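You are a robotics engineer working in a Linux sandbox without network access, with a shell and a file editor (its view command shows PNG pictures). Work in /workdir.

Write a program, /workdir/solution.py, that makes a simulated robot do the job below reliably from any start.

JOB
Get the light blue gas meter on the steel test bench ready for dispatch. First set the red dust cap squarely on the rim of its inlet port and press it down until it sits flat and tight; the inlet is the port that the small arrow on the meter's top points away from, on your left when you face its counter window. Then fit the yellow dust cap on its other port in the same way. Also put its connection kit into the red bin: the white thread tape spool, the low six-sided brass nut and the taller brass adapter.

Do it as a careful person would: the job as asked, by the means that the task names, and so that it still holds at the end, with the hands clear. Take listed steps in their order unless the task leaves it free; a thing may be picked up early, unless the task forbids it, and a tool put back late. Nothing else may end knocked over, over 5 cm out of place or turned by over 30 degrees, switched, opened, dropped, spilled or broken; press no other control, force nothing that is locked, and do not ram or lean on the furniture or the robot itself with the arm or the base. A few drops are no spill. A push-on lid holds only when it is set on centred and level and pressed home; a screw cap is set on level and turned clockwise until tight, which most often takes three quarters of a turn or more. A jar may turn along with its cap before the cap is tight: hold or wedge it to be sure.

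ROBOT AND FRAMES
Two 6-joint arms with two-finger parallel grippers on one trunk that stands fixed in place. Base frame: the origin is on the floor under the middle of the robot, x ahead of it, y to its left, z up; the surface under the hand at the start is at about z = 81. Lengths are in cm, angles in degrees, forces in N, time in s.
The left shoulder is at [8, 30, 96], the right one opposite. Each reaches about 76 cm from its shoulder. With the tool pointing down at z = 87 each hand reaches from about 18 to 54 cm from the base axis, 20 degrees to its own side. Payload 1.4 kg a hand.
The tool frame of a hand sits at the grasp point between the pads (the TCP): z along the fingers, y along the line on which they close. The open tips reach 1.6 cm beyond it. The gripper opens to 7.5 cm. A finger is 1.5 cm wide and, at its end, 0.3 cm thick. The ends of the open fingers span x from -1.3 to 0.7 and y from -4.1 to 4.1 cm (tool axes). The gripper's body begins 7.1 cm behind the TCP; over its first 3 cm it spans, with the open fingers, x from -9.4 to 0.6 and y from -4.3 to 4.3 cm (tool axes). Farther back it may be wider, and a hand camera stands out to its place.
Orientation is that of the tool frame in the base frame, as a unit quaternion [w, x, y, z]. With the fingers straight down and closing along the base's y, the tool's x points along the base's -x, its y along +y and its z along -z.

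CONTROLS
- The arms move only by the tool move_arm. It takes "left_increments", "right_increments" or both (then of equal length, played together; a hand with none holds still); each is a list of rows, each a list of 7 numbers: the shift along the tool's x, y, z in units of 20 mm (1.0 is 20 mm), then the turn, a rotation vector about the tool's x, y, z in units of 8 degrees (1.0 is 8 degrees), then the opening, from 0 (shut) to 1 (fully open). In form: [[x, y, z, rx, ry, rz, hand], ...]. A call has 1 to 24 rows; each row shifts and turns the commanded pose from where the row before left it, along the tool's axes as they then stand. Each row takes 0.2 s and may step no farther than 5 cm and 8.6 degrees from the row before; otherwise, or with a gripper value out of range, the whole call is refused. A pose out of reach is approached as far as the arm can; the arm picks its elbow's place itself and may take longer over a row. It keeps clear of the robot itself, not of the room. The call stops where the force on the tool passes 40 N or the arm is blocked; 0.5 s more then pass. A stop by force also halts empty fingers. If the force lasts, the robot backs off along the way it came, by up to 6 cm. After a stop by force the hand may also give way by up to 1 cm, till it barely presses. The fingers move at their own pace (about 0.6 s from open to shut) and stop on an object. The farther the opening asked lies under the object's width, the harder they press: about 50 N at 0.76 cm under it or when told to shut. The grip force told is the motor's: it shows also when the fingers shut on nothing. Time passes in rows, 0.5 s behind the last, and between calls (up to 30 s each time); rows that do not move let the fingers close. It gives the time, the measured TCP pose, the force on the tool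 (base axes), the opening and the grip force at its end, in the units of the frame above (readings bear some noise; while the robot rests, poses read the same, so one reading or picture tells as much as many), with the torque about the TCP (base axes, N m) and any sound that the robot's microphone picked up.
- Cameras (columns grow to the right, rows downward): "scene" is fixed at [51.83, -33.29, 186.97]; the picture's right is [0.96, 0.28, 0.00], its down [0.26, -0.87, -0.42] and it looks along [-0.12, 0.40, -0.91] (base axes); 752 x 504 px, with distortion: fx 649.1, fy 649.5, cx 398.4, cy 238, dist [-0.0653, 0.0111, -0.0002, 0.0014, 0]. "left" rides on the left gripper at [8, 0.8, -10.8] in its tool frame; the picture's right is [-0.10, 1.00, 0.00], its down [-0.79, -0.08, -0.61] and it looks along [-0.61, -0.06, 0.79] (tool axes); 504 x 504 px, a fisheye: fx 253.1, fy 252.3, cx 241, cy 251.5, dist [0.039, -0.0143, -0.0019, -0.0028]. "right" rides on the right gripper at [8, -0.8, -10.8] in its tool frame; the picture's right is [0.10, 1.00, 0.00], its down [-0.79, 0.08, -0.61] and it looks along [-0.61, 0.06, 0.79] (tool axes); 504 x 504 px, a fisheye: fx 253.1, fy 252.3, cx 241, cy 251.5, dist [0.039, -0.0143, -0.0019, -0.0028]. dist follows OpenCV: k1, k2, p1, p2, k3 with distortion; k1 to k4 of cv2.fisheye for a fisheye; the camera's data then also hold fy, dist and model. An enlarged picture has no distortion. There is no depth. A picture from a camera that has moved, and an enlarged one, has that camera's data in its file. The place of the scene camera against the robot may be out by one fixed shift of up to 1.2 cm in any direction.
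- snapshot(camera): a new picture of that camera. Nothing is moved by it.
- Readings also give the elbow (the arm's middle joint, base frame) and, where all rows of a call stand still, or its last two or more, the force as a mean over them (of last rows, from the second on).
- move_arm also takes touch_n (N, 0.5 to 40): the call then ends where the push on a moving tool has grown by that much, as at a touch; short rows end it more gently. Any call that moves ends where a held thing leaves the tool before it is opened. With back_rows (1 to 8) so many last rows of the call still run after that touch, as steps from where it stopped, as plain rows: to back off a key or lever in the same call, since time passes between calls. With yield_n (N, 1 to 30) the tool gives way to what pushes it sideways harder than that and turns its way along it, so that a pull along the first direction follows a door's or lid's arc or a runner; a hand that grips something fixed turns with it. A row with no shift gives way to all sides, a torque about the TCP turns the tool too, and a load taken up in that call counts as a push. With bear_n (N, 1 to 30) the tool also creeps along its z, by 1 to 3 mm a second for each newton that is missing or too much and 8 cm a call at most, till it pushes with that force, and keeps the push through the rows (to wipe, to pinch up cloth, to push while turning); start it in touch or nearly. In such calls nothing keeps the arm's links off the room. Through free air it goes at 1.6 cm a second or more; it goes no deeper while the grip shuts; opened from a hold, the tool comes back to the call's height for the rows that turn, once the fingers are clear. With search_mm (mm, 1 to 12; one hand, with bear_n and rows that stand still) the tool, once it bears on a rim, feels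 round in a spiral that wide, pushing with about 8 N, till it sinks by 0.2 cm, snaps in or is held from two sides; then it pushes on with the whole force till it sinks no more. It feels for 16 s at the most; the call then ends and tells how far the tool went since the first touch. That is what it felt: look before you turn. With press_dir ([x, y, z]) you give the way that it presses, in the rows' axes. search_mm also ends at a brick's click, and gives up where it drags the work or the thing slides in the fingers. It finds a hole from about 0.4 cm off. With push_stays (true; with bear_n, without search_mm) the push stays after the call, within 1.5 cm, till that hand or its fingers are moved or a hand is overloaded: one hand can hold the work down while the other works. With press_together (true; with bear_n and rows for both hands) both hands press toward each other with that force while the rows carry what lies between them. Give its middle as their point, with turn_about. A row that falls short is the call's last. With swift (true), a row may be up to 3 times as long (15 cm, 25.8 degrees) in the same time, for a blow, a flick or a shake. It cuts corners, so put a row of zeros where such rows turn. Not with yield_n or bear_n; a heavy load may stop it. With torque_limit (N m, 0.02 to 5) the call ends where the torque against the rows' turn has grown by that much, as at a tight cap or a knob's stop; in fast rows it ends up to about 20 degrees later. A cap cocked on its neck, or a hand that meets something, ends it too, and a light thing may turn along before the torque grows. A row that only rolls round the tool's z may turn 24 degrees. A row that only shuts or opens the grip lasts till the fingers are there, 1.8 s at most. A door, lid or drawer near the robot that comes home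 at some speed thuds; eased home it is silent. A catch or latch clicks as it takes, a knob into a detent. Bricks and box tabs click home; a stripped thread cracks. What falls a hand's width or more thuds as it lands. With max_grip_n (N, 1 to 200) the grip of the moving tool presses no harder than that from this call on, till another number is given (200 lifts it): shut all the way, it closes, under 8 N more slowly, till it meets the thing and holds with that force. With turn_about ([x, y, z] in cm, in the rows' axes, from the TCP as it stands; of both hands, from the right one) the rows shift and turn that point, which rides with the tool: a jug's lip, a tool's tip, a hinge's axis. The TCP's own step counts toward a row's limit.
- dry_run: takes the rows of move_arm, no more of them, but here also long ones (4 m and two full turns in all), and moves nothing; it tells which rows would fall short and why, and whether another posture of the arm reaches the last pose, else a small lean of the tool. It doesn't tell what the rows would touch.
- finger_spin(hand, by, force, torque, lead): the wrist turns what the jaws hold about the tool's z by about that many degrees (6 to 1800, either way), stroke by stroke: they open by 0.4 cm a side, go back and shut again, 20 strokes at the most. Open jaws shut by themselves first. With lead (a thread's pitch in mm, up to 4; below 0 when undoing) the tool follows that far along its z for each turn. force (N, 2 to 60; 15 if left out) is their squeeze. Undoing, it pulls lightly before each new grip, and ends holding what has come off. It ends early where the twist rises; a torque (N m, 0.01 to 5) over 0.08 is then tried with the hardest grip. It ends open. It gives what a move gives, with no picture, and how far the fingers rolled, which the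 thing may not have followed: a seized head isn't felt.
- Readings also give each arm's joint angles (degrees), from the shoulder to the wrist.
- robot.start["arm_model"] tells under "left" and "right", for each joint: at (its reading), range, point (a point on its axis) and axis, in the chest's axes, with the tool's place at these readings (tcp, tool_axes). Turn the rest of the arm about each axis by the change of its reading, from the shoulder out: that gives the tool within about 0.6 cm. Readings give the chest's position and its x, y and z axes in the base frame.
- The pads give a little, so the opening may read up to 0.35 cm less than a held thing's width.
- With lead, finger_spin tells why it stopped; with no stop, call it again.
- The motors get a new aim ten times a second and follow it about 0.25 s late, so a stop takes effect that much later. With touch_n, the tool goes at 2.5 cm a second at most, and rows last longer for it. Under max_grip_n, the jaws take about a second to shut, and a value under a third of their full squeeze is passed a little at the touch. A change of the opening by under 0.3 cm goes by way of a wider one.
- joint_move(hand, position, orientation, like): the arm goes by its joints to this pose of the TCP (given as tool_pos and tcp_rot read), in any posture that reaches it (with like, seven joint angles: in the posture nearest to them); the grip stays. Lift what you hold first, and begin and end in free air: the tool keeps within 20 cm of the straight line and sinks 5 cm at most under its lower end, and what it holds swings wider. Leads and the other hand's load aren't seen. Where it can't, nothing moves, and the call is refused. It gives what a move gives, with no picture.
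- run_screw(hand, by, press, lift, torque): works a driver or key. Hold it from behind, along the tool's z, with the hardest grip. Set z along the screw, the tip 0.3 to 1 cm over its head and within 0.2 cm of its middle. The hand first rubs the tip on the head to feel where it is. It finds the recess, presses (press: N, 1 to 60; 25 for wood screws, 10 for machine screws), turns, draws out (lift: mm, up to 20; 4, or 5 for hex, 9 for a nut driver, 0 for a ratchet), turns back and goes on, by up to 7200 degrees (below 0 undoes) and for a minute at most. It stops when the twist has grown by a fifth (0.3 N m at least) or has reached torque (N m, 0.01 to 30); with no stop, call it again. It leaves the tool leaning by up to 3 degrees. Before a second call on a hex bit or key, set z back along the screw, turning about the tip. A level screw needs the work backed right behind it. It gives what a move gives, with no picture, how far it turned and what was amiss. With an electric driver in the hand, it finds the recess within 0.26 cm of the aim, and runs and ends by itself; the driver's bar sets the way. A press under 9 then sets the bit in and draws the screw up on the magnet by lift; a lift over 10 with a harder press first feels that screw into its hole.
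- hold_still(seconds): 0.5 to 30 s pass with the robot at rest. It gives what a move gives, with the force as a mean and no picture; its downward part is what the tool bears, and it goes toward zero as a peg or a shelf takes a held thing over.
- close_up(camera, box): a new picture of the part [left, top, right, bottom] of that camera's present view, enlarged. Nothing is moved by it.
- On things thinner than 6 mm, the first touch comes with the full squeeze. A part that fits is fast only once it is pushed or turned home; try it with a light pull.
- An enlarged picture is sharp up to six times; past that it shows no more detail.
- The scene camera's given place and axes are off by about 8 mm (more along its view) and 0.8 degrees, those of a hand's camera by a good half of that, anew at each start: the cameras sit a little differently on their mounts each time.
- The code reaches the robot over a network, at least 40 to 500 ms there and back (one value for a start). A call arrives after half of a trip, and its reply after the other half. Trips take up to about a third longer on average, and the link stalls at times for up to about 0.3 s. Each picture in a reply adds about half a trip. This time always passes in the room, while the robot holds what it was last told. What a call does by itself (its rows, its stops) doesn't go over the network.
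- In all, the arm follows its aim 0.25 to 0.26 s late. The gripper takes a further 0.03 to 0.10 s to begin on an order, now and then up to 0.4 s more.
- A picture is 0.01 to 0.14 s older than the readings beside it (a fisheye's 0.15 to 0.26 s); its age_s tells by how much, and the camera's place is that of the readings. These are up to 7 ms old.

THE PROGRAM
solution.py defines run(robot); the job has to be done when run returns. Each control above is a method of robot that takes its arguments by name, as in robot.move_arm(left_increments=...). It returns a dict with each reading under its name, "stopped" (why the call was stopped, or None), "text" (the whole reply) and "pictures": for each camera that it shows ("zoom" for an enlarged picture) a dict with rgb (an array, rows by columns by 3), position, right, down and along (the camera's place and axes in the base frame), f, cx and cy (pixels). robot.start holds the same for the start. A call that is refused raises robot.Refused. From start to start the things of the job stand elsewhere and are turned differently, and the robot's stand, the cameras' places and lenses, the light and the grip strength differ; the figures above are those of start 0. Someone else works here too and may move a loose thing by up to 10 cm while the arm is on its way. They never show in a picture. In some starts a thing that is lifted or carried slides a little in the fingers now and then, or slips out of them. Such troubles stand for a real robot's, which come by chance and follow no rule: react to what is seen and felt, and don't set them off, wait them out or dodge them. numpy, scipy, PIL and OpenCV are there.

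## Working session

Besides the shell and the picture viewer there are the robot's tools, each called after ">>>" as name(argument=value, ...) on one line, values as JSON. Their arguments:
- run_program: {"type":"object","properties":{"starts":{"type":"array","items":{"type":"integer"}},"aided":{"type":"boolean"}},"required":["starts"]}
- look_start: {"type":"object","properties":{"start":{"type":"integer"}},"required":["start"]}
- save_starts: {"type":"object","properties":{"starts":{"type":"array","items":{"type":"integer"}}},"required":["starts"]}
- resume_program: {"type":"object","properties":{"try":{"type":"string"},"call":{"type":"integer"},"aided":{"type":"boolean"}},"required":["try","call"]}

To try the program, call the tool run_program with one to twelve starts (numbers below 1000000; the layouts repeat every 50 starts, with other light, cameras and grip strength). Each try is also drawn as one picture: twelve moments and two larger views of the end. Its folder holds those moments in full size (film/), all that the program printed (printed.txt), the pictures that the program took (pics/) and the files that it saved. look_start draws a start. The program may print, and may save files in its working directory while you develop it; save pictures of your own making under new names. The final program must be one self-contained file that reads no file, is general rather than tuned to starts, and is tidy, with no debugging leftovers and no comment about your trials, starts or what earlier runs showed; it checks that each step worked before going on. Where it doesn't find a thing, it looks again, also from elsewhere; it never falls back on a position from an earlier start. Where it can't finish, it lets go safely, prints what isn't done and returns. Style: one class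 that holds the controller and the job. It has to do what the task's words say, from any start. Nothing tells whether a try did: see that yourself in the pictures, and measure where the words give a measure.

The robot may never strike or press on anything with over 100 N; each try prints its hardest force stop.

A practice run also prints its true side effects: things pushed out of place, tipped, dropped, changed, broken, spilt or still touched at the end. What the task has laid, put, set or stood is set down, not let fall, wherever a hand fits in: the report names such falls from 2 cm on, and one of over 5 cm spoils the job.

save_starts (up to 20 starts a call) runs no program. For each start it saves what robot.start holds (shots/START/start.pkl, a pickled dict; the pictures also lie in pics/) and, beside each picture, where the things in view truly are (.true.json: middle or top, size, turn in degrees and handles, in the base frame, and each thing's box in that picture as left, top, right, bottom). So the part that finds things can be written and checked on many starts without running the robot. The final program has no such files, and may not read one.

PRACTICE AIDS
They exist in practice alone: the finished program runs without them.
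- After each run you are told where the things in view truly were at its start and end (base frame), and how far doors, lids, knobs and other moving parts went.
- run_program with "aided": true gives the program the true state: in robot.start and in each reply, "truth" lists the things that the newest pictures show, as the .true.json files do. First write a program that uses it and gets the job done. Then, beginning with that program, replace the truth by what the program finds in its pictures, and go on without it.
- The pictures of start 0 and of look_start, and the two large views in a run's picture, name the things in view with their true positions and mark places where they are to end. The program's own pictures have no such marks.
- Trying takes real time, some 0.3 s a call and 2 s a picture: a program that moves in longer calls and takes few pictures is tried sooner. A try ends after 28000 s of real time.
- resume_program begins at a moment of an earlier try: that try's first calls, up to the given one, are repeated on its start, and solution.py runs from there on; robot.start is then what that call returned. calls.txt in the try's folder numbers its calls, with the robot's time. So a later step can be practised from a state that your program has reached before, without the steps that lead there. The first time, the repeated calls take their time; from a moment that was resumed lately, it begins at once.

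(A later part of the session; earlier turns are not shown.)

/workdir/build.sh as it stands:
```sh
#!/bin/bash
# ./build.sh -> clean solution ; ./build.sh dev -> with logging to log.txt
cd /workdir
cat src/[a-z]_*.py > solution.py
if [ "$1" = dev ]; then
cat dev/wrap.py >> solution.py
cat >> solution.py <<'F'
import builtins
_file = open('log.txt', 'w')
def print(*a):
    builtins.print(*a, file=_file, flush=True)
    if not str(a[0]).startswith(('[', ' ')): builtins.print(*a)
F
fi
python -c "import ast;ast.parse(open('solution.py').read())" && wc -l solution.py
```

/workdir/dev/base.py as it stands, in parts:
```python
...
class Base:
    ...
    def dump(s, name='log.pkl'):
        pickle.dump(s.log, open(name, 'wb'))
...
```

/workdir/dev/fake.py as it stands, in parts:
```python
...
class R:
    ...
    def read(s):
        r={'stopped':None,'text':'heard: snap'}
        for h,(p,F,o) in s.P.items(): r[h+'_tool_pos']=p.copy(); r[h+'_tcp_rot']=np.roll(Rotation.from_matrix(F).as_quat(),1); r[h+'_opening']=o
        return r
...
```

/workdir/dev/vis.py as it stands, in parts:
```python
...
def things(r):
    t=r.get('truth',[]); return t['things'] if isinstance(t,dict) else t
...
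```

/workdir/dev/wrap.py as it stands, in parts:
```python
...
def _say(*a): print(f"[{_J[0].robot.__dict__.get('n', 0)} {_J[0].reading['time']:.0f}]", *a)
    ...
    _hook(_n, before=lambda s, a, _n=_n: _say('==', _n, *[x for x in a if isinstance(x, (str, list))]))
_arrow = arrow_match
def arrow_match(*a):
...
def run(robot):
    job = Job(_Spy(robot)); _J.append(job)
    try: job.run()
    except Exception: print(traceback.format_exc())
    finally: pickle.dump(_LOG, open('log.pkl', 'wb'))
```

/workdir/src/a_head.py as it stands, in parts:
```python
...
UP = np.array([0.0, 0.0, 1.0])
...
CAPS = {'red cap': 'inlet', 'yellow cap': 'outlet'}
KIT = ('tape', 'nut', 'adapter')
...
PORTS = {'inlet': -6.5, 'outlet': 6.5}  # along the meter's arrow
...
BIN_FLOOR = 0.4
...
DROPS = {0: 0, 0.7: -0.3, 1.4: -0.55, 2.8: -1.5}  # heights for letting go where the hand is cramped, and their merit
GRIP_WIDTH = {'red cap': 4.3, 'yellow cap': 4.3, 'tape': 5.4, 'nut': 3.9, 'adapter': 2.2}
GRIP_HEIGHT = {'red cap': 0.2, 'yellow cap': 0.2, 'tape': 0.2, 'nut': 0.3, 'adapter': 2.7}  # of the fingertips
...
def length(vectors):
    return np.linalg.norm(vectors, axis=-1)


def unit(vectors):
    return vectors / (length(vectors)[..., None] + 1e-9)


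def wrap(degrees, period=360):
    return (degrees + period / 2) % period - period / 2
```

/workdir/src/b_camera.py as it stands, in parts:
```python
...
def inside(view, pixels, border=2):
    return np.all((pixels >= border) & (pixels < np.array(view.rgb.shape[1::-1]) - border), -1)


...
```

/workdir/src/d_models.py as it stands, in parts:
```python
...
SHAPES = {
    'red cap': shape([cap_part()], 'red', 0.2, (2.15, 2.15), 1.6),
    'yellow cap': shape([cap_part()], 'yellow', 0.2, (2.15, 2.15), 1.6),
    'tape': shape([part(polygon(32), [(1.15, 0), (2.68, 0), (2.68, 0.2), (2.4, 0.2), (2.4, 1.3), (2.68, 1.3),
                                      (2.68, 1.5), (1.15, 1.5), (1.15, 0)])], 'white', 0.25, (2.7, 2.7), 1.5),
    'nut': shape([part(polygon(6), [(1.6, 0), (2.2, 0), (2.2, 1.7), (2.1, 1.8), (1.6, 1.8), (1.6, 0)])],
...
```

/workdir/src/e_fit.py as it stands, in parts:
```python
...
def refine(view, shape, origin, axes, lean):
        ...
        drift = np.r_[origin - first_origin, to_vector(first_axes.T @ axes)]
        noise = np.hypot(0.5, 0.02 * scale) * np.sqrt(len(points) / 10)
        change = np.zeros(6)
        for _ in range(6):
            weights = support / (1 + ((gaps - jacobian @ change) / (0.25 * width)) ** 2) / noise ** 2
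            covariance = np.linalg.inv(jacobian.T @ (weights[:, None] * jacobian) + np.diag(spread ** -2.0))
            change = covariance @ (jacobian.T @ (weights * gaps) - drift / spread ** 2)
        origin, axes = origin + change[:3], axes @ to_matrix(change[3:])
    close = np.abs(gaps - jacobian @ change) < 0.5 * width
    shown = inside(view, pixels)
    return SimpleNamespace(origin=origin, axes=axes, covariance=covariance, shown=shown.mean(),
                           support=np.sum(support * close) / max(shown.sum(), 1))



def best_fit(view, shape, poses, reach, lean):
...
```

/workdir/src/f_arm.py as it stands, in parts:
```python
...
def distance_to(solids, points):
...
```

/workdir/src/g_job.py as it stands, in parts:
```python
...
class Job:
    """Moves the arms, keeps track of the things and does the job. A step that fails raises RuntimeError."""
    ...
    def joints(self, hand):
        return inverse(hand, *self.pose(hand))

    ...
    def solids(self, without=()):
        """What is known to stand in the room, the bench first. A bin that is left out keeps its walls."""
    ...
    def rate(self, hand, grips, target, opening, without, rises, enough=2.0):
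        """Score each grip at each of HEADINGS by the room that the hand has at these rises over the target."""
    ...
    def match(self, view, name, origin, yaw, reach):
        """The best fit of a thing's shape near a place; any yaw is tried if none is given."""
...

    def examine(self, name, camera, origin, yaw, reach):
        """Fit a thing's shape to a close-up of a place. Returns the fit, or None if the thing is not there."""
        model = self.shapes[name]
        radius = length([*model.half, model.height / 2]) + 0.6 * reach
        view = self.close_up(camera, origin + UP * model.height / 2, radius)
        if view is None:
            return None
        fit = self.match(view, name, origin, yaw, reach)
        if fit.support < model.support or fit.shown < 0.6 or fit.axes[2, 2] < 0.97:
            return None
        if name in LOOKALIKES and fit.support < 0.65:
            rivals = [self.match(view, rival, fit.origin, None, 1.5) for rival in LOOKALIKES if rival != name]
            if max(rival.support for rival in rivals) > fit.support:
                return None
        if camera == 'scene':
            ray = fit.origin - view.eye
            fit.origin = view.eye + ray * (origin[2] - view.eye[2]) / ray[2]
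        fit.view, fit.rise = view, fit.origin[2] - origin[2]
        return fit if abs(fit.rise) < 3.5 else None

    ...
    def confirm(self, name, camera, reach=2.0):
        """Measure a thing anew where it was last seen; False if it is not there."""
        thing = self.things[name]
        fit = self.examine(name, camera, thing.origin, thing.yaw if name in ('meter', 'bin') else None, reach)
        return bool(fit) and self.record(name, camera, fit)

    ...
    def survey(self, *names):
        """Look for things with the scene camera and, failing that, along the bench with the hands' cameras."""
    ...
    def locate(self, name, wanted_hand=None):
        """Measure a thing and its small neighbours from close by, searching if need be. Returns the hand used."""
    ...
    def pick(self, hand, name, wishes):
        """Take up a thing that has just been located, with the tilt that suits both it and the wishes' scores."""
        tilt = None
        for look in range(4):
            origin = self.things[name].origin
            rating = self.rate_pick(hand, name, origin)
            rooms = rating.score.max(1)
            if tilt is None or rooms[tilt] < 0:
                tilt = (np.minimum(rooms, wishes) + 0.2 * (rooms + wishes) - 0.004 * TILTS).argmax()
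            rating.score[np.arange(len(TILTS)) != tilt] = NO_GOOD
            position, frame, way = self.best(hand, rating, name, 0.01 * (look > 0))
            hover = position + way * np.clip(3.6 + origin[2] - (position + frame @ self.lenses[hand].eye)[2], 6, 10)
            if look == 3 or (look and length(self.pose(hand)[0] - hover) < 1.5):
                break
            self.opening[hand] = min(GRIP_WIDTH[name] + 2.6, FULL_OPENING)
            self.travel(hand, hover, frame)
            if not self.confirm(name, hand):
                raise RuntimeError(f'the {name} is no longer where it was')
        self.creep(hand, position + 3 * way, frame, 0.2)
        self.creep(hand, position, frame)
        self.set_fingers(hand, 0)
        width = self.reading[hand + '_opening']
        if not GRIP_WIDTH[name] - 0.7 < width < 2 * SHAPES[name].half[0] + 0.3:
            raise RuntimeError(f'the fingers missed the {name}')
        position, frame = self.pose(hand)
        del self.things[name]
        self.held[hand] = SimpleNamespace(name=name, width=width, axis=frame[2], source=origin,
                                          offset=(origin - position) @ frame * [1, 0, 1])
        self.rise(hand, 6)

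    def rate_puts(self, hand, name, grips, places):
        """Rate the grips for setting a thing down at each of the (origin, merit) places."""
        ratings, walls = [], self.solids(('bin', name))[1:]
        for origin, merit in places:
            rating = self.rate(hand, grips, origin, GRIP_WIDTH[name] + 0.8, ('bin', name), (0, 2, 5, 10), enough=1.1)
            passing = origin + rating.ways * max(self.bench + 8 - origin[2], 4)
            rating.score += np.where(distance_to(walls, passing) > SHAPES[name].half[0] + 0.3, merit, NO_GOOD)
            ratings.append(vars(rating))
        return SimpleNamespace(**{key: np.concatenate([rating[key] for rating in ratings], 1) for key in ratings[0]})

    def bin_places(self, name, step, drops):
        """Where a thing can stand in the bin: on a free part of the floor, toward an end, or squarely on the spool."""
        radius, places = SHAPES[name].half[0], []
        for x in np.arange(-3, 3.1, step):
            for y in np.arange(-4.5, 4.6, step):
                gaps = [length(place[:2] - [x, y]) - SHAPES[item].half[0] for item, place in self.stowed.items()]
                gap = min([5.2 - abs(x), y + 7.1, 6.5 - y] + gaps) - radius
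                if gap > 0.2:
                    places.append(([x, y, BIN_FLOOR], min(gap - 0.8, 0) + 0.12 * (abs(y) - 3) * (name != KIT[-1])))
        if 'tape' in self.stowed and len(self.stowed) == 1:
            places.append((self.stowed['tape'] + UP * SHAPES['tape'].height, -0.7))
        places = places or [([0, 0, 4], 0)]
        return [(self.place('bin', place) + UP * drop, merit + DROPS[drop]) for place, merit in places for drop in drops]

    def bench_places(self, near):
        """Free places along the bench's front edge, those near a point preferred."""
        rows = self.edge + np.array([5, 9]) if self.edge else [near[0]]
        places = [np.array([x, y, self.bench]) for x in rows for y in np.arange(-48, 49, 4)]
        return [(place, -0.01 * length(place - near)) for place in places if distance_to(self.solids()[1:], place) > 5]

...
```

```bash
cd /workdir; cp -r src src_v2; python - <<'E'
import re
def sub(path, a, b):
    s=open(path).read(); assert s.count(a)==1, (path, a, s.count(a)); open(path,'w').write(s.replace(a,b))
sub('src/e_fit.py', '''    close = np.abs(gaps - jacobian @ change) < 0.5 * width
    shown = inside(view, pixels)
    return SimpleNamespace(origin=origin, axes=axes, covariance=covariance, shown=shown.mean(),
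                           support=np.sum(support * close) / max(shown.sum(), 1))


''', '''    hits = support * (np.abs(gaps - jacobian @ change) < 0.5 * width)
    shown = inside(view, pixels)
    return SimpleNamespace(origin=origin, axes=axes, covariance=covariance, shown=shown.mean(),
                           points=points[shown], hits=hits[shown], support=hits.sum() / max(shown.sum(), 1))

''')
G='src/g_job.py'
sub(G, '''        fit = self.match(view, name, origin, yaw, reach)
        if fit.support < model.support or fit.shown < 0.6 or fit.axes[2, 2] < 0.97:
            return None
''', '''        fit = self.match(view, name, origin, yaw, reach)
        if fit.shown < 0.6 or fit.axes[2, 2] < 0.97:
            return None
        if max(fit.support, self.support_in_sight(name, view, fit) - 0.05) < model.support:
            return None
''')
sub(G, '''    def examine(self, name, camera, origin, yaw, reach):
''', '''    def support_in_sight(self, name, view, fit):
        """A fit's support without the parts of the outline that the meter and the bin's walls hide."""
        if name in ('meter', 'port', 'bin'):
            return fit.support
        rays = fit.points + unit(view.eye - fit.points) * np.arange(0.6, 40, 0.3)[:, None, None]
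        clear = distance_to(self.solids((*CAPS, *KIT, *PORTS, 'bin'))[1:], rays).min(0) > 0
        return fit.hits[clear].mean() if clear.mean() > 0.25 else 0

    def examine(self, name, camera, origin, yaw, reach):
''')
sub(G, "            if not self.confirm(name, hand):\n                raise RuntimeError(f'the {name} is no longer where it was')", "            if not self.confirm(name, hand, 3.0):\n                raise RuntimeError(f'the {name} is no longer where it was')")
sub(G, '''            rating = self.rate(hand, grips, origin, GRIP_WIDTH[name] + 0.8, ('bin', name), (0, 2, 5, 10), enough=1.1)
''', '''            beneath = [item for item in self.stowed if self.things[item].origin[2] + SHAPES[item].height < origin[2] + 0.2]
            rating = self.rate(hand, grips, origin, GRIP_WIDTH[name] + 0.8, ('bin', name, *beneath), (0, 2, 5, 10), 1.1)
''')
s=open(G).read(); a=s.index('    def bin_places('); b=s.index('    def bench_places(')
s=s[:a]+'''    def bin_places(self, name, step, drops):
        """Where a thing can go in the bin: on the floor, toward an end, else squarely on the spool, else on what is there."""
        radius, places = SHAPES[name].half[0], []
        for x in np.arange(-3, 3.1, step):
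            for y in np.arange(-4.5, 4.6, step):
                room = min(5.2 - abs(x), y + 7.1, 6.5 - y) - radius
                gaps = {item: length(at[:2] - [x, y]) - SHAPES[item].half[0] - radius for item, at in self.stowed.items()}
                tops = [self.stowed[item][2] + SHAPES[item].height for item, gap in gaps.items() if gap < 0.2]
                merit = min(room, 0.8, *gaps.values()) - 0.8 + 0.12 * (abs(y) - 3) * (name != KIT[-1])
                if room > 0.2:
                    places.append(([x, y, max(tops)], -2.5) if tops else ([x, y, BIN_FLOOR], merit))
        if list(self.stowed) == ['tape']:
            places.append((self.stowed['tape'] + UP * SHAPES['tape'].height, -0.7))
        return [(self.place('bin', place) + UP * drop, merit + DROPS[drop])
                for place, merit in places for drop in drops if place[2] + drop < HIGHEST_RELEASE]

'''+s[b:]
open(G,'w').write(s)
sub(G, '''        if not self.confirm(name, hand):
            self.survey(name)
''', '''        if not self.confirm(name, hand):
            self.locate(name, hand)
''')
sub('src/a_head.py', "GRIP_WIDTH =", "HIGHEST_RELEASE = 4.4  # over the bin's foot\nGRIP_WIDTH =")
sub('dev/wrap.py', "_arrow = arrow_match", '''_SERVO = []; _play = Job.play
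def _logged_play(s, hand, path):
    a0, j0 = np.array(s.aim[hand]), s.joints(hand)
    try: _play(s, hand, path)
    finally: _SERVO.append((s.robot.__dict__.get('n', 0), hand, a0, j0, np.array(path), s.joints(hand), np.array(s.reading[hand + '_contact_force']), s.reading[hand + '_opening'], bool(s.held[hand])))
Job.play = _logged_play
_sight = Job.support_in_sight
def _logged_sight(s, name, view, fit):
    r = _sight(s, name, view, fit)
    if abs(r - fit.support) > 0.02: _say('     in sight %.2f' % r)
    return r
Job.support_in_sight = _logged_sight
_arrow = arrow_match''')
sub('dev/wrap.py', "finally: pickle.dump(_LOG, open('log.pkl', 'wb'))", "finally: pickle.dump(_LOG, open('log.pkl', 'wb')); pickle.dump(_SERVO, open('servo.pkl', 'wb'))")
E
./build.sh dev; cd dev; export OMP_NUM_THREADS=1; python fake.py 0 14 6 18 0 > /tmp/o1 2>&1 & python fake.py 0 2 9 3 5 > /tmp/o2 2>&1; wait; cat /tmp/o1 /tmp/o2 | grep -v '^The meter'
```

```text
1432 solution.py
14 16s | red r pick t35h55=1.9 put t35h25=2.0 | yel r pick t52h-5=2.0 put t53h20=2.0 | tap l pick t25h10=1.9 put t25h5=0.7 [ 0.  -0.8 -0. ] | nut l pick t32h-60=1.9 put t32h10=0.3 [ 0.  -0.8  1.5] | ada l pick t15h20=2.0 put t15h-10=-1.4 [-0.  -4.5  3.3]
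6 14s | red r pick t63h-50=0.6 put t62h20=2.0 | yel r pick t48h-5=2.0 put t48h30=2.0 | tap l pick t25h-0=2.0 put t25h-0=0.8 [-0.  -0.7  0. ] | nut l pick t30h-0=2.0 put t30h-0=0.4 [-0.  -0.7  1.5] | ada l pick t28h25=2.0 put t27h-5=-0.5 [ 2.3  3.7 -0. ]
18 14s | red r pick t48h80=1.4 put t48h-15=2.2 | red r pick t55h-40=1.6 put t55h20=1.8 | yel r pick t38h-10=2.0 put t38h15=2.0 | tap l pick t40h-25=2.0 put t40h-5=0.2 [ 1.5 -0.8  0.7] | nut l pick t40h-55=1.8 put t40h-10=0.4 [ 1.5 -0.8  1.5] | ada l pick t38h-10=2.0 put t38h10=-0.4 [-0.8  3.8  0.7]
0 16s | red r pick t38h45=1.9 put t37h30=2.0 | yel r pick t57h-5=2.0 put t58h50=1.9 | tap l pick t23h-10=2.0 put t22h0=0.7 [-0.  -1.5 -0. ] | nut l pick t23h-15=1.9 put t22h-15=0.4 [-0.  -1.5  1.5] | ada l pick t48h5=2.0 put t48h45=0.5 [ 2.2  3.8 -0. ]
2 17s | red r pick t10h35=2.0 put t10h-35=2.1 | red r pick t85h-25=1.3 put t85h50=1.3 | yel r pick t52h-5=2.0 put t53h30=2.0 | tap l pick t35h-30=1.5 put t35h-5=0.7 [ 1.5 -1.5  0. ] | nut l pick t32h-5=2.0 put t32h-5=0.4 [ 1.5 -1.5  1.5] | ada l pick t32h20=2.0 put t32h-0=0.4 [-1.5  3.   1.4]
9 16s | red r pick t65h-50=0.6 put t65h30=1.3 | yel r pick t48h-5=2.0 put t48h30=2.0 | tap l pick t38h-45=0.8 put t38h-0=0.7 [-1.5 -1.5 -0. ] | nut l pick t30h-5=1.9 put t30h0=0.4 [-1.5 -1.5  1.5] | ada l pick t30h25=2.0 put t30h-5=0.5 [1.5 3.  0.7]
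3 15s | red r pick t52h45=1.2 put t53h25=2.0 | yel r pick t40h5=2.0 put t40h35=2.0 | tap l pick t23h10=2.0 put t23h-0=0.8 [ 0.  -1.5  0. ] | nut l pick t30h-25=1.9 put t30h-5=0.4 [ 0.  -1.5  1.5] | ada l pick t48h25=2.0 put t48h45=0.5 [ 2.2  3.8 -0. ]
5 15s | red r pick t57h40=0.6 put t57h25=2.0 | yel r pick t50h-5=2.0 put t50h15=2.0 | tap l pick t32h-25=2.0 put t32h-10=0.8 [ 1.5 -1.5  0. ] | nut l pick t32h-10=1.9 put t32h-15=0.4 [ 1.5 -1.5  1.5] | ada l pick t35h-20=0.8 put t35h-10=0.3 [-1.5  3.   1.4]
```

```bash
cd /workdir; cat > dev/ed.py <<'E'
def sub(path, a, b):
    s=open(path).read(); assert s.count(a)==1, (path, a, s.count(a)); open(path,'w').write(s.replace(a,b))
def cut(path, a, b, new):
    s=open(path).read(); i=s.index(a); j=s.index(b,i); open(path,'w').write(s[:i]+new+s[j:])
G='/workdir/src/g_job.py'; H='/workdir/src/a_head.py'; W='/workdir/dev/wrap.py'
E
python - <<'E'
exec(open('/workdir/dev/ed.py').read())
sub(G,'''                merit = min(room, 0.8, *gaps.values()) - 0.8 + 0.12 * (abs(y) - 3) * (name != KIT[-1])
''','''                left_free = np.hypot(abs(x) + 1.5, y - 3.2) - 5.5 if name != KIT[-1] else 0
                merit = min(room, 0.8, *gaps.values()) - 0.8 + 0.7 * min(left_free, 0)
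''')
E
./build.sh dev; cd dev; export OMP_NUM_THREADS=1; python fake.py 0 14 6 18 0 > /tmp/o1 2>&1 & python fake.py 0 2 9 3 5 > /tmp/o2 2>&1; wait; cat /tmp/o1 /tmp/o2 | grep -v '^The meter' | sed 's/| red.*| tap/| tap/'
```

```text
1433 solution.py
14 17s | tap l pick t32h-0=2.0 put t32h10=0.9 [-1.5 -1.5 -0. ] | nut l pick t30h-60=1.9 put t30h10=0.4 [-1.5 -1.5  1.5] | ada l pick t25h20=2.0 put t25h-0=0.6 [1.5 3.  0.7]
6 14s | tap l pick t35h-10=2.0 put t35h5=1.0 [-1.5 -1.5 -0. ] | nut l pick t30h-0=2.0 put t30h-0=0.4 [-1.5 -1.5  1.5] | ada l pick t30h25=2.0 put t30h-5=0.5 [1.5 3.  1.4]
18 14s | tap l pick t40h-25=2.0 put t40h-10=0.2 [ 1.5 -1.5  0. ] | nut l pick t43h-55=1.8 put t42h-5=0.3 [ 1.5 -1.5  1.5] | ada l pick t40h-10=2.0 put t40h10=0.1 [-0.   3.8 -0. ]
0 16s | tap l pick t32h-25=2.0 put t33h-0=0.9 [ 1.5 -1.5 -0. ] | nut l pick t35h-15=1.9 put t35h-10=0.4 [ 1.5 -1.5  1.5] | ada l pick t25h5=2.0 put t25h10=0.6 [-1.5  3.   0.7]
2 16s | tap l pick t35h-30=1.5 put t35h-5=0.9 [ 1.5 -1.5  0. ] | nut l pick t32h-5=2.0 put t32h-5=0.4 [ 1.5 -1.5  1.5] | ada l pick t32h20=2.0 put t32h-0=0.4 [-1.5  3.   1.4]
9 15s | tap l pick t38h-45=0.8 put t38h-0=0.8 [-1.5 -1.5 -0. ] | nut l pick t30h-5=1.9 put t30h0=0.4 [-1.5 -1.5  1.5] | ada l pick t30h25=2.0 put t30h-5=0.5 [1.5 3.  0.7]
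3 15s | tap l pick t32h10=2.0 put t33h-0=0.9 [ 1.5 -1.5 -0. ] | nut l pick t32h-25=1.9 put t33h-5=0.4 [ 1.5 -1.5  1.5] | ada l pick t28h25=2.0 put t27h5=0.5 [-1.5  3.  -0. ]
5 14s | tap l pick t32h-25=2.0 put t32h-10=0.9 [ 1.5 -1.5  0. ] | nut l pick t32h-10=1.9 put t32h-15=0.4 [ 1.5 -1.5  1.5] | ada l pick t35h-20=0.8 put t35h-10=0.3 [-1.5  3.   1.4]
```

>>> run_program(starts=[3,4,5,6,7,8], aided=true)

```text
start 3: the program ran to its end; ended at 746 s after 419 calls; force stops 0; side effects: none; picture: runs/017_start3/film.png
truly, at the start (base frame, cm): gas meter middle [51.7, -2.4, 95.0], turned 160.0 degrees; thread tape middle [43.0, 35.6, 81.7], turned 131.0 degrees; flat-cell bin middle [61.9, 25.0, 85.0], turned 0.0 degrees; union nut middle [48.5, 22.3, 81.9], turned -84.0 degrees; brass adapter middle [47.2, 48.7, 83.0], turned -55.0 degrees; dust cap middle [46.0, -27.0, 81.8], turned -90.0 degrees; dust cap middle [48.0, -21.0, 81.8], turned -90.0 degrees; clamp button middle [39.6, 47.5, 76.7], slid to -0.0 (shut 0.0, open 0.4); blanking cap middle [70.0, -37.0, 81.3], turned -90.0 degrees; jack knob middle [69.5, -18.0, 85.2], turned to 1079.3 degrees (shut 0.0, open 1080.0); left flap latch middle [41.4, 41.8, 58.4], slid to 0.0 (shut 0.0, open 2.0); flow nozzle middle [71.9, 29.0, 83.1], turned -70.0 degrees; flow nozzle middle [72.4, 36.0, 83.1], turned -90.0 degrees; pipe clamp middle [69.9, -46.2, 81.7], turned 110.0 degrees; worn gasket middle [71.4, 19.0, 81.1], turned -90.0 degrees; jack link middle [82.0, -24.6, 86.2], turned to -0.0 degrees (shut -10.0, open 1.0)
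truly, at the end (base frame, cm): gas meter middle [55.9, -7.5, 95.0], turned 161.0 degrees; thread tape middle [63.5, 23.4, 82.1], turned 110.0 degrees; flat-cell bin middle [61.8, 25.1, 85.0], turned 0.0 degrees; union nut middle [62.8, 23.6, 83.8], turned -88.0 degrees; brass adapter middle [60.4, 28.6, 83.4], turned -74.0 degrees; clamp button middle [39.6, 47.5, 76.7], slid to -0.0 (shut 0.0, open 0.4); dust cap middle [46.0, -27.0, 81.8], turned -90.0 degrees; left flap latch middle [41.4, 41.8, 58.4], slid to 0.0 (shut 0.0, open 2.0)
truly, parts that move: clamp button slides from 0 (shut) to 4 (open) mm: -0 at the start, -0 to -0 on the way, -0 at the end; jack knob turns from 0 (shut) to 1080 (open) degrees: 1079.3 at the start, 1079.3 to 1079.3 on the way, 1079.3 at the end; left flap latch slides from 0 (shut) to 20 (open) mm: 0 at the start, 0 to 0 on the way, 0 at the end; jack link turns from -10 (shut) to 1 (open) degrees: -0 at the start, -0 to -0 on the way, -0 at the end; right flap latch slides from 0 (shut) to 20 (open) mm: 0 at the start, 0 to 0 on the way, 0 at the end; jack plate slides from 0 (shut) to 24 (open) mm: 24 at the start, 24 to 24 on the way, 24 at the end; pipe sealing head slides from 0 (shut) to 9 (open) mm: 3.3 at the start, 3.3 to 3.3 on the way, 3.3 at the end; pick-up head turns from 0 (shut) to 50 (open) degrees: 0 at the start, 0 to 0 on the way, 0 at the end
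red cap: there is no room for the hand at the red cap
red cap: the red cap does not snap home
red cap: the red cap does not snap home
red cap: the red cap does not snap home
red cap: the inlet is not where it was
Not done: the red cap is not on the inlet; the yellow cap is not on the outlet

start 4: the program ran to its end; ended at 364 s after 230 calls; force stops 0; side effects: none; picture: runs/017_start4/film.png
truly, at the start (base frame, cm): gas meter middle [59.5, -13.7, 95.0], turned -62.0 degrees; thread tape middle [54.3, 11.3, 81.7], turned -158.0 degrees; flat-cell bin middle [66.6, 14.6, 85.0], turned 174.0 degrees; union nut middle [53.9, 26.1, 81.9], turned -67.0 degrees; brass adapter middle [66.1, 37.7, 83.0], turned 116.0 degrees; clamp button middle [49.6, 37.5, 76.7], slid to -0.0 (shut 0.0, open 0.4); dust cap middle [56.0, -37.0, 81.8], turned -90.0 degrees; dust cap middle [58.0, -31.0, 81.8], turned -90.0 degrees; left flap latch middle [51.4, 31.8, 58.4], slid to 0.0 (shut 0.0, open 2.0); jack knob middle [79.5, -28.0, 85.2], turned to 1079.3 degrees (shut 0.0, open 1080.0); flow nozzle middle [79.5, 21.0, 83.1], turned -90.0 degrees; flow nozzle middle [79.0, 14.0, 83.1], turned -70.0 degrees; gasket middle [80.0, -16.0, 81.1], turned -90.0 degrees; blanking cap middle [80.0, -47.0, 81.3], turned -90.0 degrees
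truly, at the end (base frame, cm): gas meter middle [59.5, -13.7, 95.0], turned -62.0 degrees; thread tape middle [68.0, 17.0, 82.1], turned -149.0 degrees; flat-cell bin middle [66.6, 14.6, 85.0], turned 174.0 degrees; union nut middle [66.6, 15.7, 83.8], turned -93.0 degrees; brass adapter middle [69.0, 11.0, 83.4], turned 83.0 degrees; clamp button middle [49.6, 37.5, 76.7], slid to -0.0 (shut 0.0, open 0.4)
truly, parts that move: clamp button slides from 0 (shut) to 4 (open) mm: -0 at the start, -0 to -0 on the way, -0 at the end; left flap latch slides from 0 (shut) to 20 (open) mm: 0 at the start, 0 to 0 on the way, 0 at the end; jack knob turns from 0 (shut) to 1080 (open) degrees: 1079.3 at the start, 1079.3 to 1079.3 on the way, 1079.3 at the end; pipe sealing head slides from 0 (shut) to 9 (open) mm: 3.3 at the start, 3.3 to 3.3 on the way, 3.3 at the end; jack link turns from -10 (shut) to 1 (open) degrees: -0 at the start, -0 to -0 on the way, -0 at the end; jack plate slides from 0 (shut) to 24 (open) mm: 24 at the start, 24 to 24 on the way, 24 at the end; jack link turns from -10 (shut) to 1 (open) degrees: -0 at the start, -0 to -0 on the way, -0 at the end; jack link turns from -10 (shut) to 1 (open) degrees: -0 at the start, -0 to -0 on the way, -0 at the end
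The meter is capped and its kit is in the bin.

start 5: the program ran to its end; ended at 492 s after 264 calls; force stops 0; side effects: none; picture: runs/017_start5/film.png
truly, at the start (base frame, cm): gas meter middle [58.5, -11.1, 95.0], turned -90.0 degrees; thread tape middle [47.7, 10.5, 81.7], turned 102.0 degrees; flat-cell bin middle [61.7, 13.4, 85.0], turned -9.0 degrees; union nut middle [48.4, 33.4, 81.9], turned 49.0 degrees; brass adapter middle [67.6, 25.9, 83.0], turned 21.0 degrees; dust cap middle [51.0, -32.0, 81.8], turned -90.0 degrees; dust cap middle [53.0, -26.0, 81.8], turned -90.0 degrees; clamp button middle [44.6, 42.5, 76.7], slid to -0.0 (shut 0.0, open 0.4); left flap latch middle [46.4, 36.8, 58.4], slid to 0.0 (shut 0.0, open 2.0); flow nozzle middle [74.5, 24.9, 83.1], turned -90.0 degrees; jack knob middle [74.5, -23.0, 85.2], turned to 1079.3 degrees (shut 0.0, open 1080.0); flow nozzle middle [74.0, 17.9, 83.1], turned -70.0 degrees; blanking cap middle [75.0, -42.0, 81.3], turned -90.0 degrees; gasket middle [75.0, -12.1, 81.1], turned -90.0 degrees; pipe clamp middle [74.9, -51.2, 81.7], turned 110.0 degrees; worn gasket middle [73.5, 7.9, 81.1], turned -90.0 degrees
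truly, at the end (base frame, cm): gas meter middle [58.5, -11.1, 95.0], turned -90.0 degrees; thread tape middle [63.0, 11.5, 82.1], turned 114.0 degrees; flat-cell bin middle [61.7, 13.4, 85.0], turned -9.0 degrees; union nut middle [62.9, 11.4, 83.8], turned 18.0 degrees; brass adapter middle [59.9, 16.6, 83.4], turned 36.0 degrees; clamp button middle [44.6, 42.5, 76.7], slid to -0.0 (shut 0.0, open 0.4)
truly, parts that move: clamp button slides from 0 (shut) to 4 (open) mm: -0 at the start, -0 to -0 on the way, -0 at the end; left flap latch slides from 0 (shut) to 20 (open) mm: 0 at the start, 0 to 0 on the way, 0 at the end; jack knob turns from 0 (shut) to 1080 (open) degrees: 1079.3 at the start, 1079.3 to 1079.3 on the way, 1079.3 at the end; pick-up head turns from 0 (shut) to 50 (open) degrees: 0 at the start, 0 to 0 on the way, 0 at the end; jack plate slides from 0 (shut) to 24 (open) mm: 24 at the start, 24 to 24 on the way, 24 at the end; pipe sealing head slides from 0 (shut) to 9 (open) mm: 3.3 at the start, 3.3 to 3.3 on the way, 3.3 at the end; jack link turns from -10 (shut) to 1 (open) degrees: -0 at the start, -0 to -0 on the way, -0 at the end; jack link turns from -10 (shut) to 1 (open) degrees: -0 at the start, -0 to -0 on the way, -0 at the end
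The meter is capped and its kit is in the bin.

start 6: the program ran to its end; ended at 517 s after 258 calls; force stops 0; side effects: none; picture: runs/017_start6/film.png
truly, at the start (base frame, cm): gas meter middle [59.1, -4.3, 95.0], turned 157.0 degrees; thread tape middle [50.5, 23.6, 81.7], turned -15.0 degrees; flat-cell bin middle [63.0, 30.3, 85.0], turned -179.0 degrees; union nut middle [51.4, 38.0, 81.9], turned -60.0 degrees; brass adapter middle [47.7, 48.2, 83.0], turned -41.0 degrees; dust cap middle [51.0, -32.0, 81.8], turned -90.0 degrees; dust cap middle [53.0, -26.0, 81.8], turned -90.0 degrees; clamp button middle [44.6, 42.5, 76.7], slid to -0.0 (shut 0.0, open 0.4); left flap latch middle [46.4, 36.8, 58.4], slid to 0.0 (shut 0.0, open 2.0); flow nozzle middle [74.0, 28.9, 83.1], turned -70.0 degrees; flow nozzle middle [74.5, 35.9, 83.1], turned -90.0 degrees; jack knob middle [74.5, -23.0, 85.2], turned to 1079.3 degrees (shut 0.0, open 1080.0); worn gasket middle [73.5, 18.9, 81.1], turned -90.0 degrees; blanking cap middle [75.0, -42.0, 81.3], turned -90.0 degrees; pipe clamp middle [74.9, -51.2, 81.7], turned 110.0 degrees
truly, at the end (base frame, cm): gas meter middle [59.1, -4.3, 95.0], turned 157.0 degrees; thread tape middle [64.5, 31.7, 82.1], turned -11.0 degrees; flat-cell bin middle [63.0, 30.3, 85.0], turned -179.0 degrees; union nut middle [65.2, 32.0, 83.8], turned -35.0 degrees; brass adapter middle [61.6, 26.7, 83.4], turned -70.0 degrees; clamp button middle [44.6, 42.5, 76.7], slid to -0.0 (shut 0.0, open 0.4)
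truly, parts that move: clamp button slides from 0 (shut) to 4 (open) mm: -0 at the start, -0 to -0 on the way, -0 at the end; left flap latch slides from 0 (shut) to 20 (open) mm: 0 at the start, 0 to 0 on the way, 0 at the end; jack knob turns from 0 (shut) to 1080 (open) degrees: 1079.3 at the start, 1079.3 to 1079.3 on the way, 1079.3 at the end; pipe sealing head slides from 0 (shut) to 9 (open) mm: 3.3 at the start, 3.3 to 3.3 on the way, 3.3 at the end; pick-up head turns from 0 (shut) to 50 (open) degrees: 0 at the start, 0 to 0 on the way, 0 at the end; jack plate slides from 0 (shut) to 24 (open) mm: 24 at the start, 24 to 24 on the way, 24 at the end; jack link turns from -10 (shut) to 1 (open) degrees: -0 at the start, -0 to -0 on the way, -0 at the end; jack link turns from -10 (shut) to 1 (open) degrees: -0 at the start, -0 to -0 on the way, -0 at the end
adapter: the adapter is no longer where it was
The meter is capped and its kit is in the bin.

start 7: the program ran to its end; ended at 440 s after 289 calls; force stops 0; side effects: none; picture: runs/017_start7/film.png
truly, at the start (base frame, cm): gas meter middle [58.5, -10.5, 95.0], turned -90.0 degrees; thread tape middle [50.9, 9.4, 81.7], turned 60.0 degrees; flat-cell bin middle [63.4, 10.7, 85.0], turned 3.0 degrees; union nut middle [62.4, 28.2, 81.9], turned -163.0 degrees; brass adapter middle [64.1, 42.6, 83.0], turned -40.0 degrees; dust cap middle [51.0, -32.0, 81.8], turned -90.0 degrees; dust cap middle [53.0, -26.0, 81.8], turned -90.0 degrees; clamp button middle [44.6, 42.5, 76.7], slid to -0.0 (shut 0.0, open 0.4); left flap latch middle [46.4, 36.8, 58.4], slid to 0.0 (shut 0.0, open 2.0); flow nozzle middle [74.5, 25.5, 83.1], turned -90.0 degrees; jack knob middle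 [74.5, -23.0, 85.2], turned to 1079.3 degrees (shut 0.0, open 1080.0); flow nozzle middle [74.0, 18.5, 83.1], turned -70.0 degrees; blanking cap middle [75.0, -42.0, 81.3], turned -90.0 degrees; gasket middle [75.0, -11.5, 81.1], turned -90.0 degrees; worn gasket middle [73.5, 8.5, 81.1], turned -90.0 degrees; pipe clamp middle [74.9, -51.2, 81.7], turned 110.0 degrees
truly, at the end (base frame, cm): gas meter middle [58.5, -10.5, 95.0], turned -90.0 degrees; thread tape middle [64.9, 8.2, 82.1], turned 60.0 degrees; flat-cell bin middle [63.4, 10.7, 85.0], turned 3.0 degrees; union nut middle [65.4, 7.1, 83.8], turned -144.0 degrees; brass adapter middle [65.8, 13.8, 83.4], turned -17.0 degrees
truly, parts that move: clamp button slides from 0 (shut) to 4 (open) mm: -0 at the start, -0 to -0 on the way, -0 at the end; left flap latch slides from 0 (shut) to 20 (open) mm: 0 at the start, 0 to 0 on the way, 0 at the end; jack knob turns from 0 (shut) to 1080 (open) degrees: 1079.3 at the start, 1079.3 to 1079.3 on the way, 1079.3 at the end; pipe sealing head slides from 0 (shut) to 9 (open) mm: 3.3 at the start, 3.3 to 3.3 on the way, 3.3 at the end; pick-up head turns from 0 (shut) to 50 (open) degrees: 0 at the start, 0 to 0 on the way, 0 at the end; jack plate slides from 0 (shut) to 24 (open) mm: 24 at the start, 24 to 24 on the way, 24 at the end; jack link turns from -10 (shut) to 1 (open) degrees: -0 at the start, -0 to -0 on the way, -0 at the end; jack link turns from -10 (shut) to 1 (open) degrees: -0 at the start, -0 to -0 on the way, -0 at the end
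adapter: the adapter is no longer where it was
The meter is capped and its kit is in the bin.

start 8: the program ran to its end; ended at 376 s after 216 calls; force stops 0; side effects: none; picture: runs/017_start8/film.png
truly, at the start (base frame, cm): gas meter middle [49.5, -13.4, 95.0], turned 92.0 degrees; thread tape middle [45.7, 16.9, 81.7], turned 159.0 degrees; flat-cell bin middle [59.0, 9.7, 85.0], turned 0.0 degrees; union nut middle [58.7, 22.7, 81.9], turned 12.0 degrees; brass adapter middle [55.1, 36.1, 83.0], turned 163.0 degrees; clamp button middle [39.6, 37.5, 76.7], slid to -0.0 (shut 0.0, open 0.4); dust cap middle [46.0, -37.0, 81.8], turned -90.0 degrees; dust cap middle [48.0, -31.0, 81.8], turned -90.0 degrees; left flap latch middle [41.4, 31.8, 58.4], slid to 0.0 (shut 0.0, open 2.0); flow nozzle middle [69.5, 20.7, 83.1], turned -90.0 degrees; flow nozzle middle [69.0, 13.7, 83.1], turned -70.0 degrees; jack knob middle [69.5, -28.0, 85.2], turned to 1079.3 degrees (shut 0.0, open 1080.0); worn gasket middle [68.5, 3.7, 81.1], turned -90.0 degrees; clamp ram middle [79.0, 41.5, 94.5], slid to 0.0 (shut -0.1, open 3.4); gasket middle [70.0, -16.3, 81.1], turned -90.0 degrees; blanking cap middle [70.0, -47.0, 81.3], turned -90.0 degrees
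truly, at the end (base frame, cm): gas meter middle [49.5, -13.4, 95.0], turned 92.0 degrees; thread tape middle [59.8, 7.6, 82.1], turned 175.0 degrees; flat-cell bin middle [59.0, 9.7, 85.0], turned 0.0 degrees; union nut middle [59.5, 6.8, 83.8], turned 86.0 degrees; brass adapter middle [61.3, 12.5, 83.4], turned 176.0 degrees; clamp button middle [39.6, 37.5, 76.7], slid to -0.0 (shut 0.0, open 0.4); dust cap middle [48.2, -19.9, 108.6], turned -165.0 degrees
truly, parts that move: clamp button slides from 0 (shut) to 4 (open) mm: -0 at the start, -0 to -0 on the way, -0 at the end; left flap latch slides from 0 (shut) to 20 (open) mm: 0 at the start, 0 to 0 on the way, 0 at the end; jack knob turns from 0 (shut) to 1080 (open) degrees: 1079.3 at the start, 1079.3 to 1079.3 on the way, 1079.3 at the end; clamp ram slides from -1 (shut) to 34 (open) mm: 0 at the start, 0 to 0 on the way, 0 at the end; pipe sealing head slides from 0 (shut) to 9 (open) mm: 3.3 at the start, 3.3 to 3.3 on the way, 3.3 at the end; jack plate slides from 0 (shut) to 24 (open) mm: 24 at the start, 24 to 24 on the way, 24 at the end; jack link turns from -10 (shut) to 1 (open) degrees: -0 at the start, -0 to -0 on the way, -0 at the end; jack link turns from -10 (shut) to 1 (open) degrees: -0 at the start, -0 to -0 on the way, -0 at the end
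The meter is capped and its kit is in the bin.
```

```bash
cd /workdir; ls runs | tail -7
```

```text
016_start2
017_start3
017_start4
017_start5
017_start6
017_start7
017_start8
```

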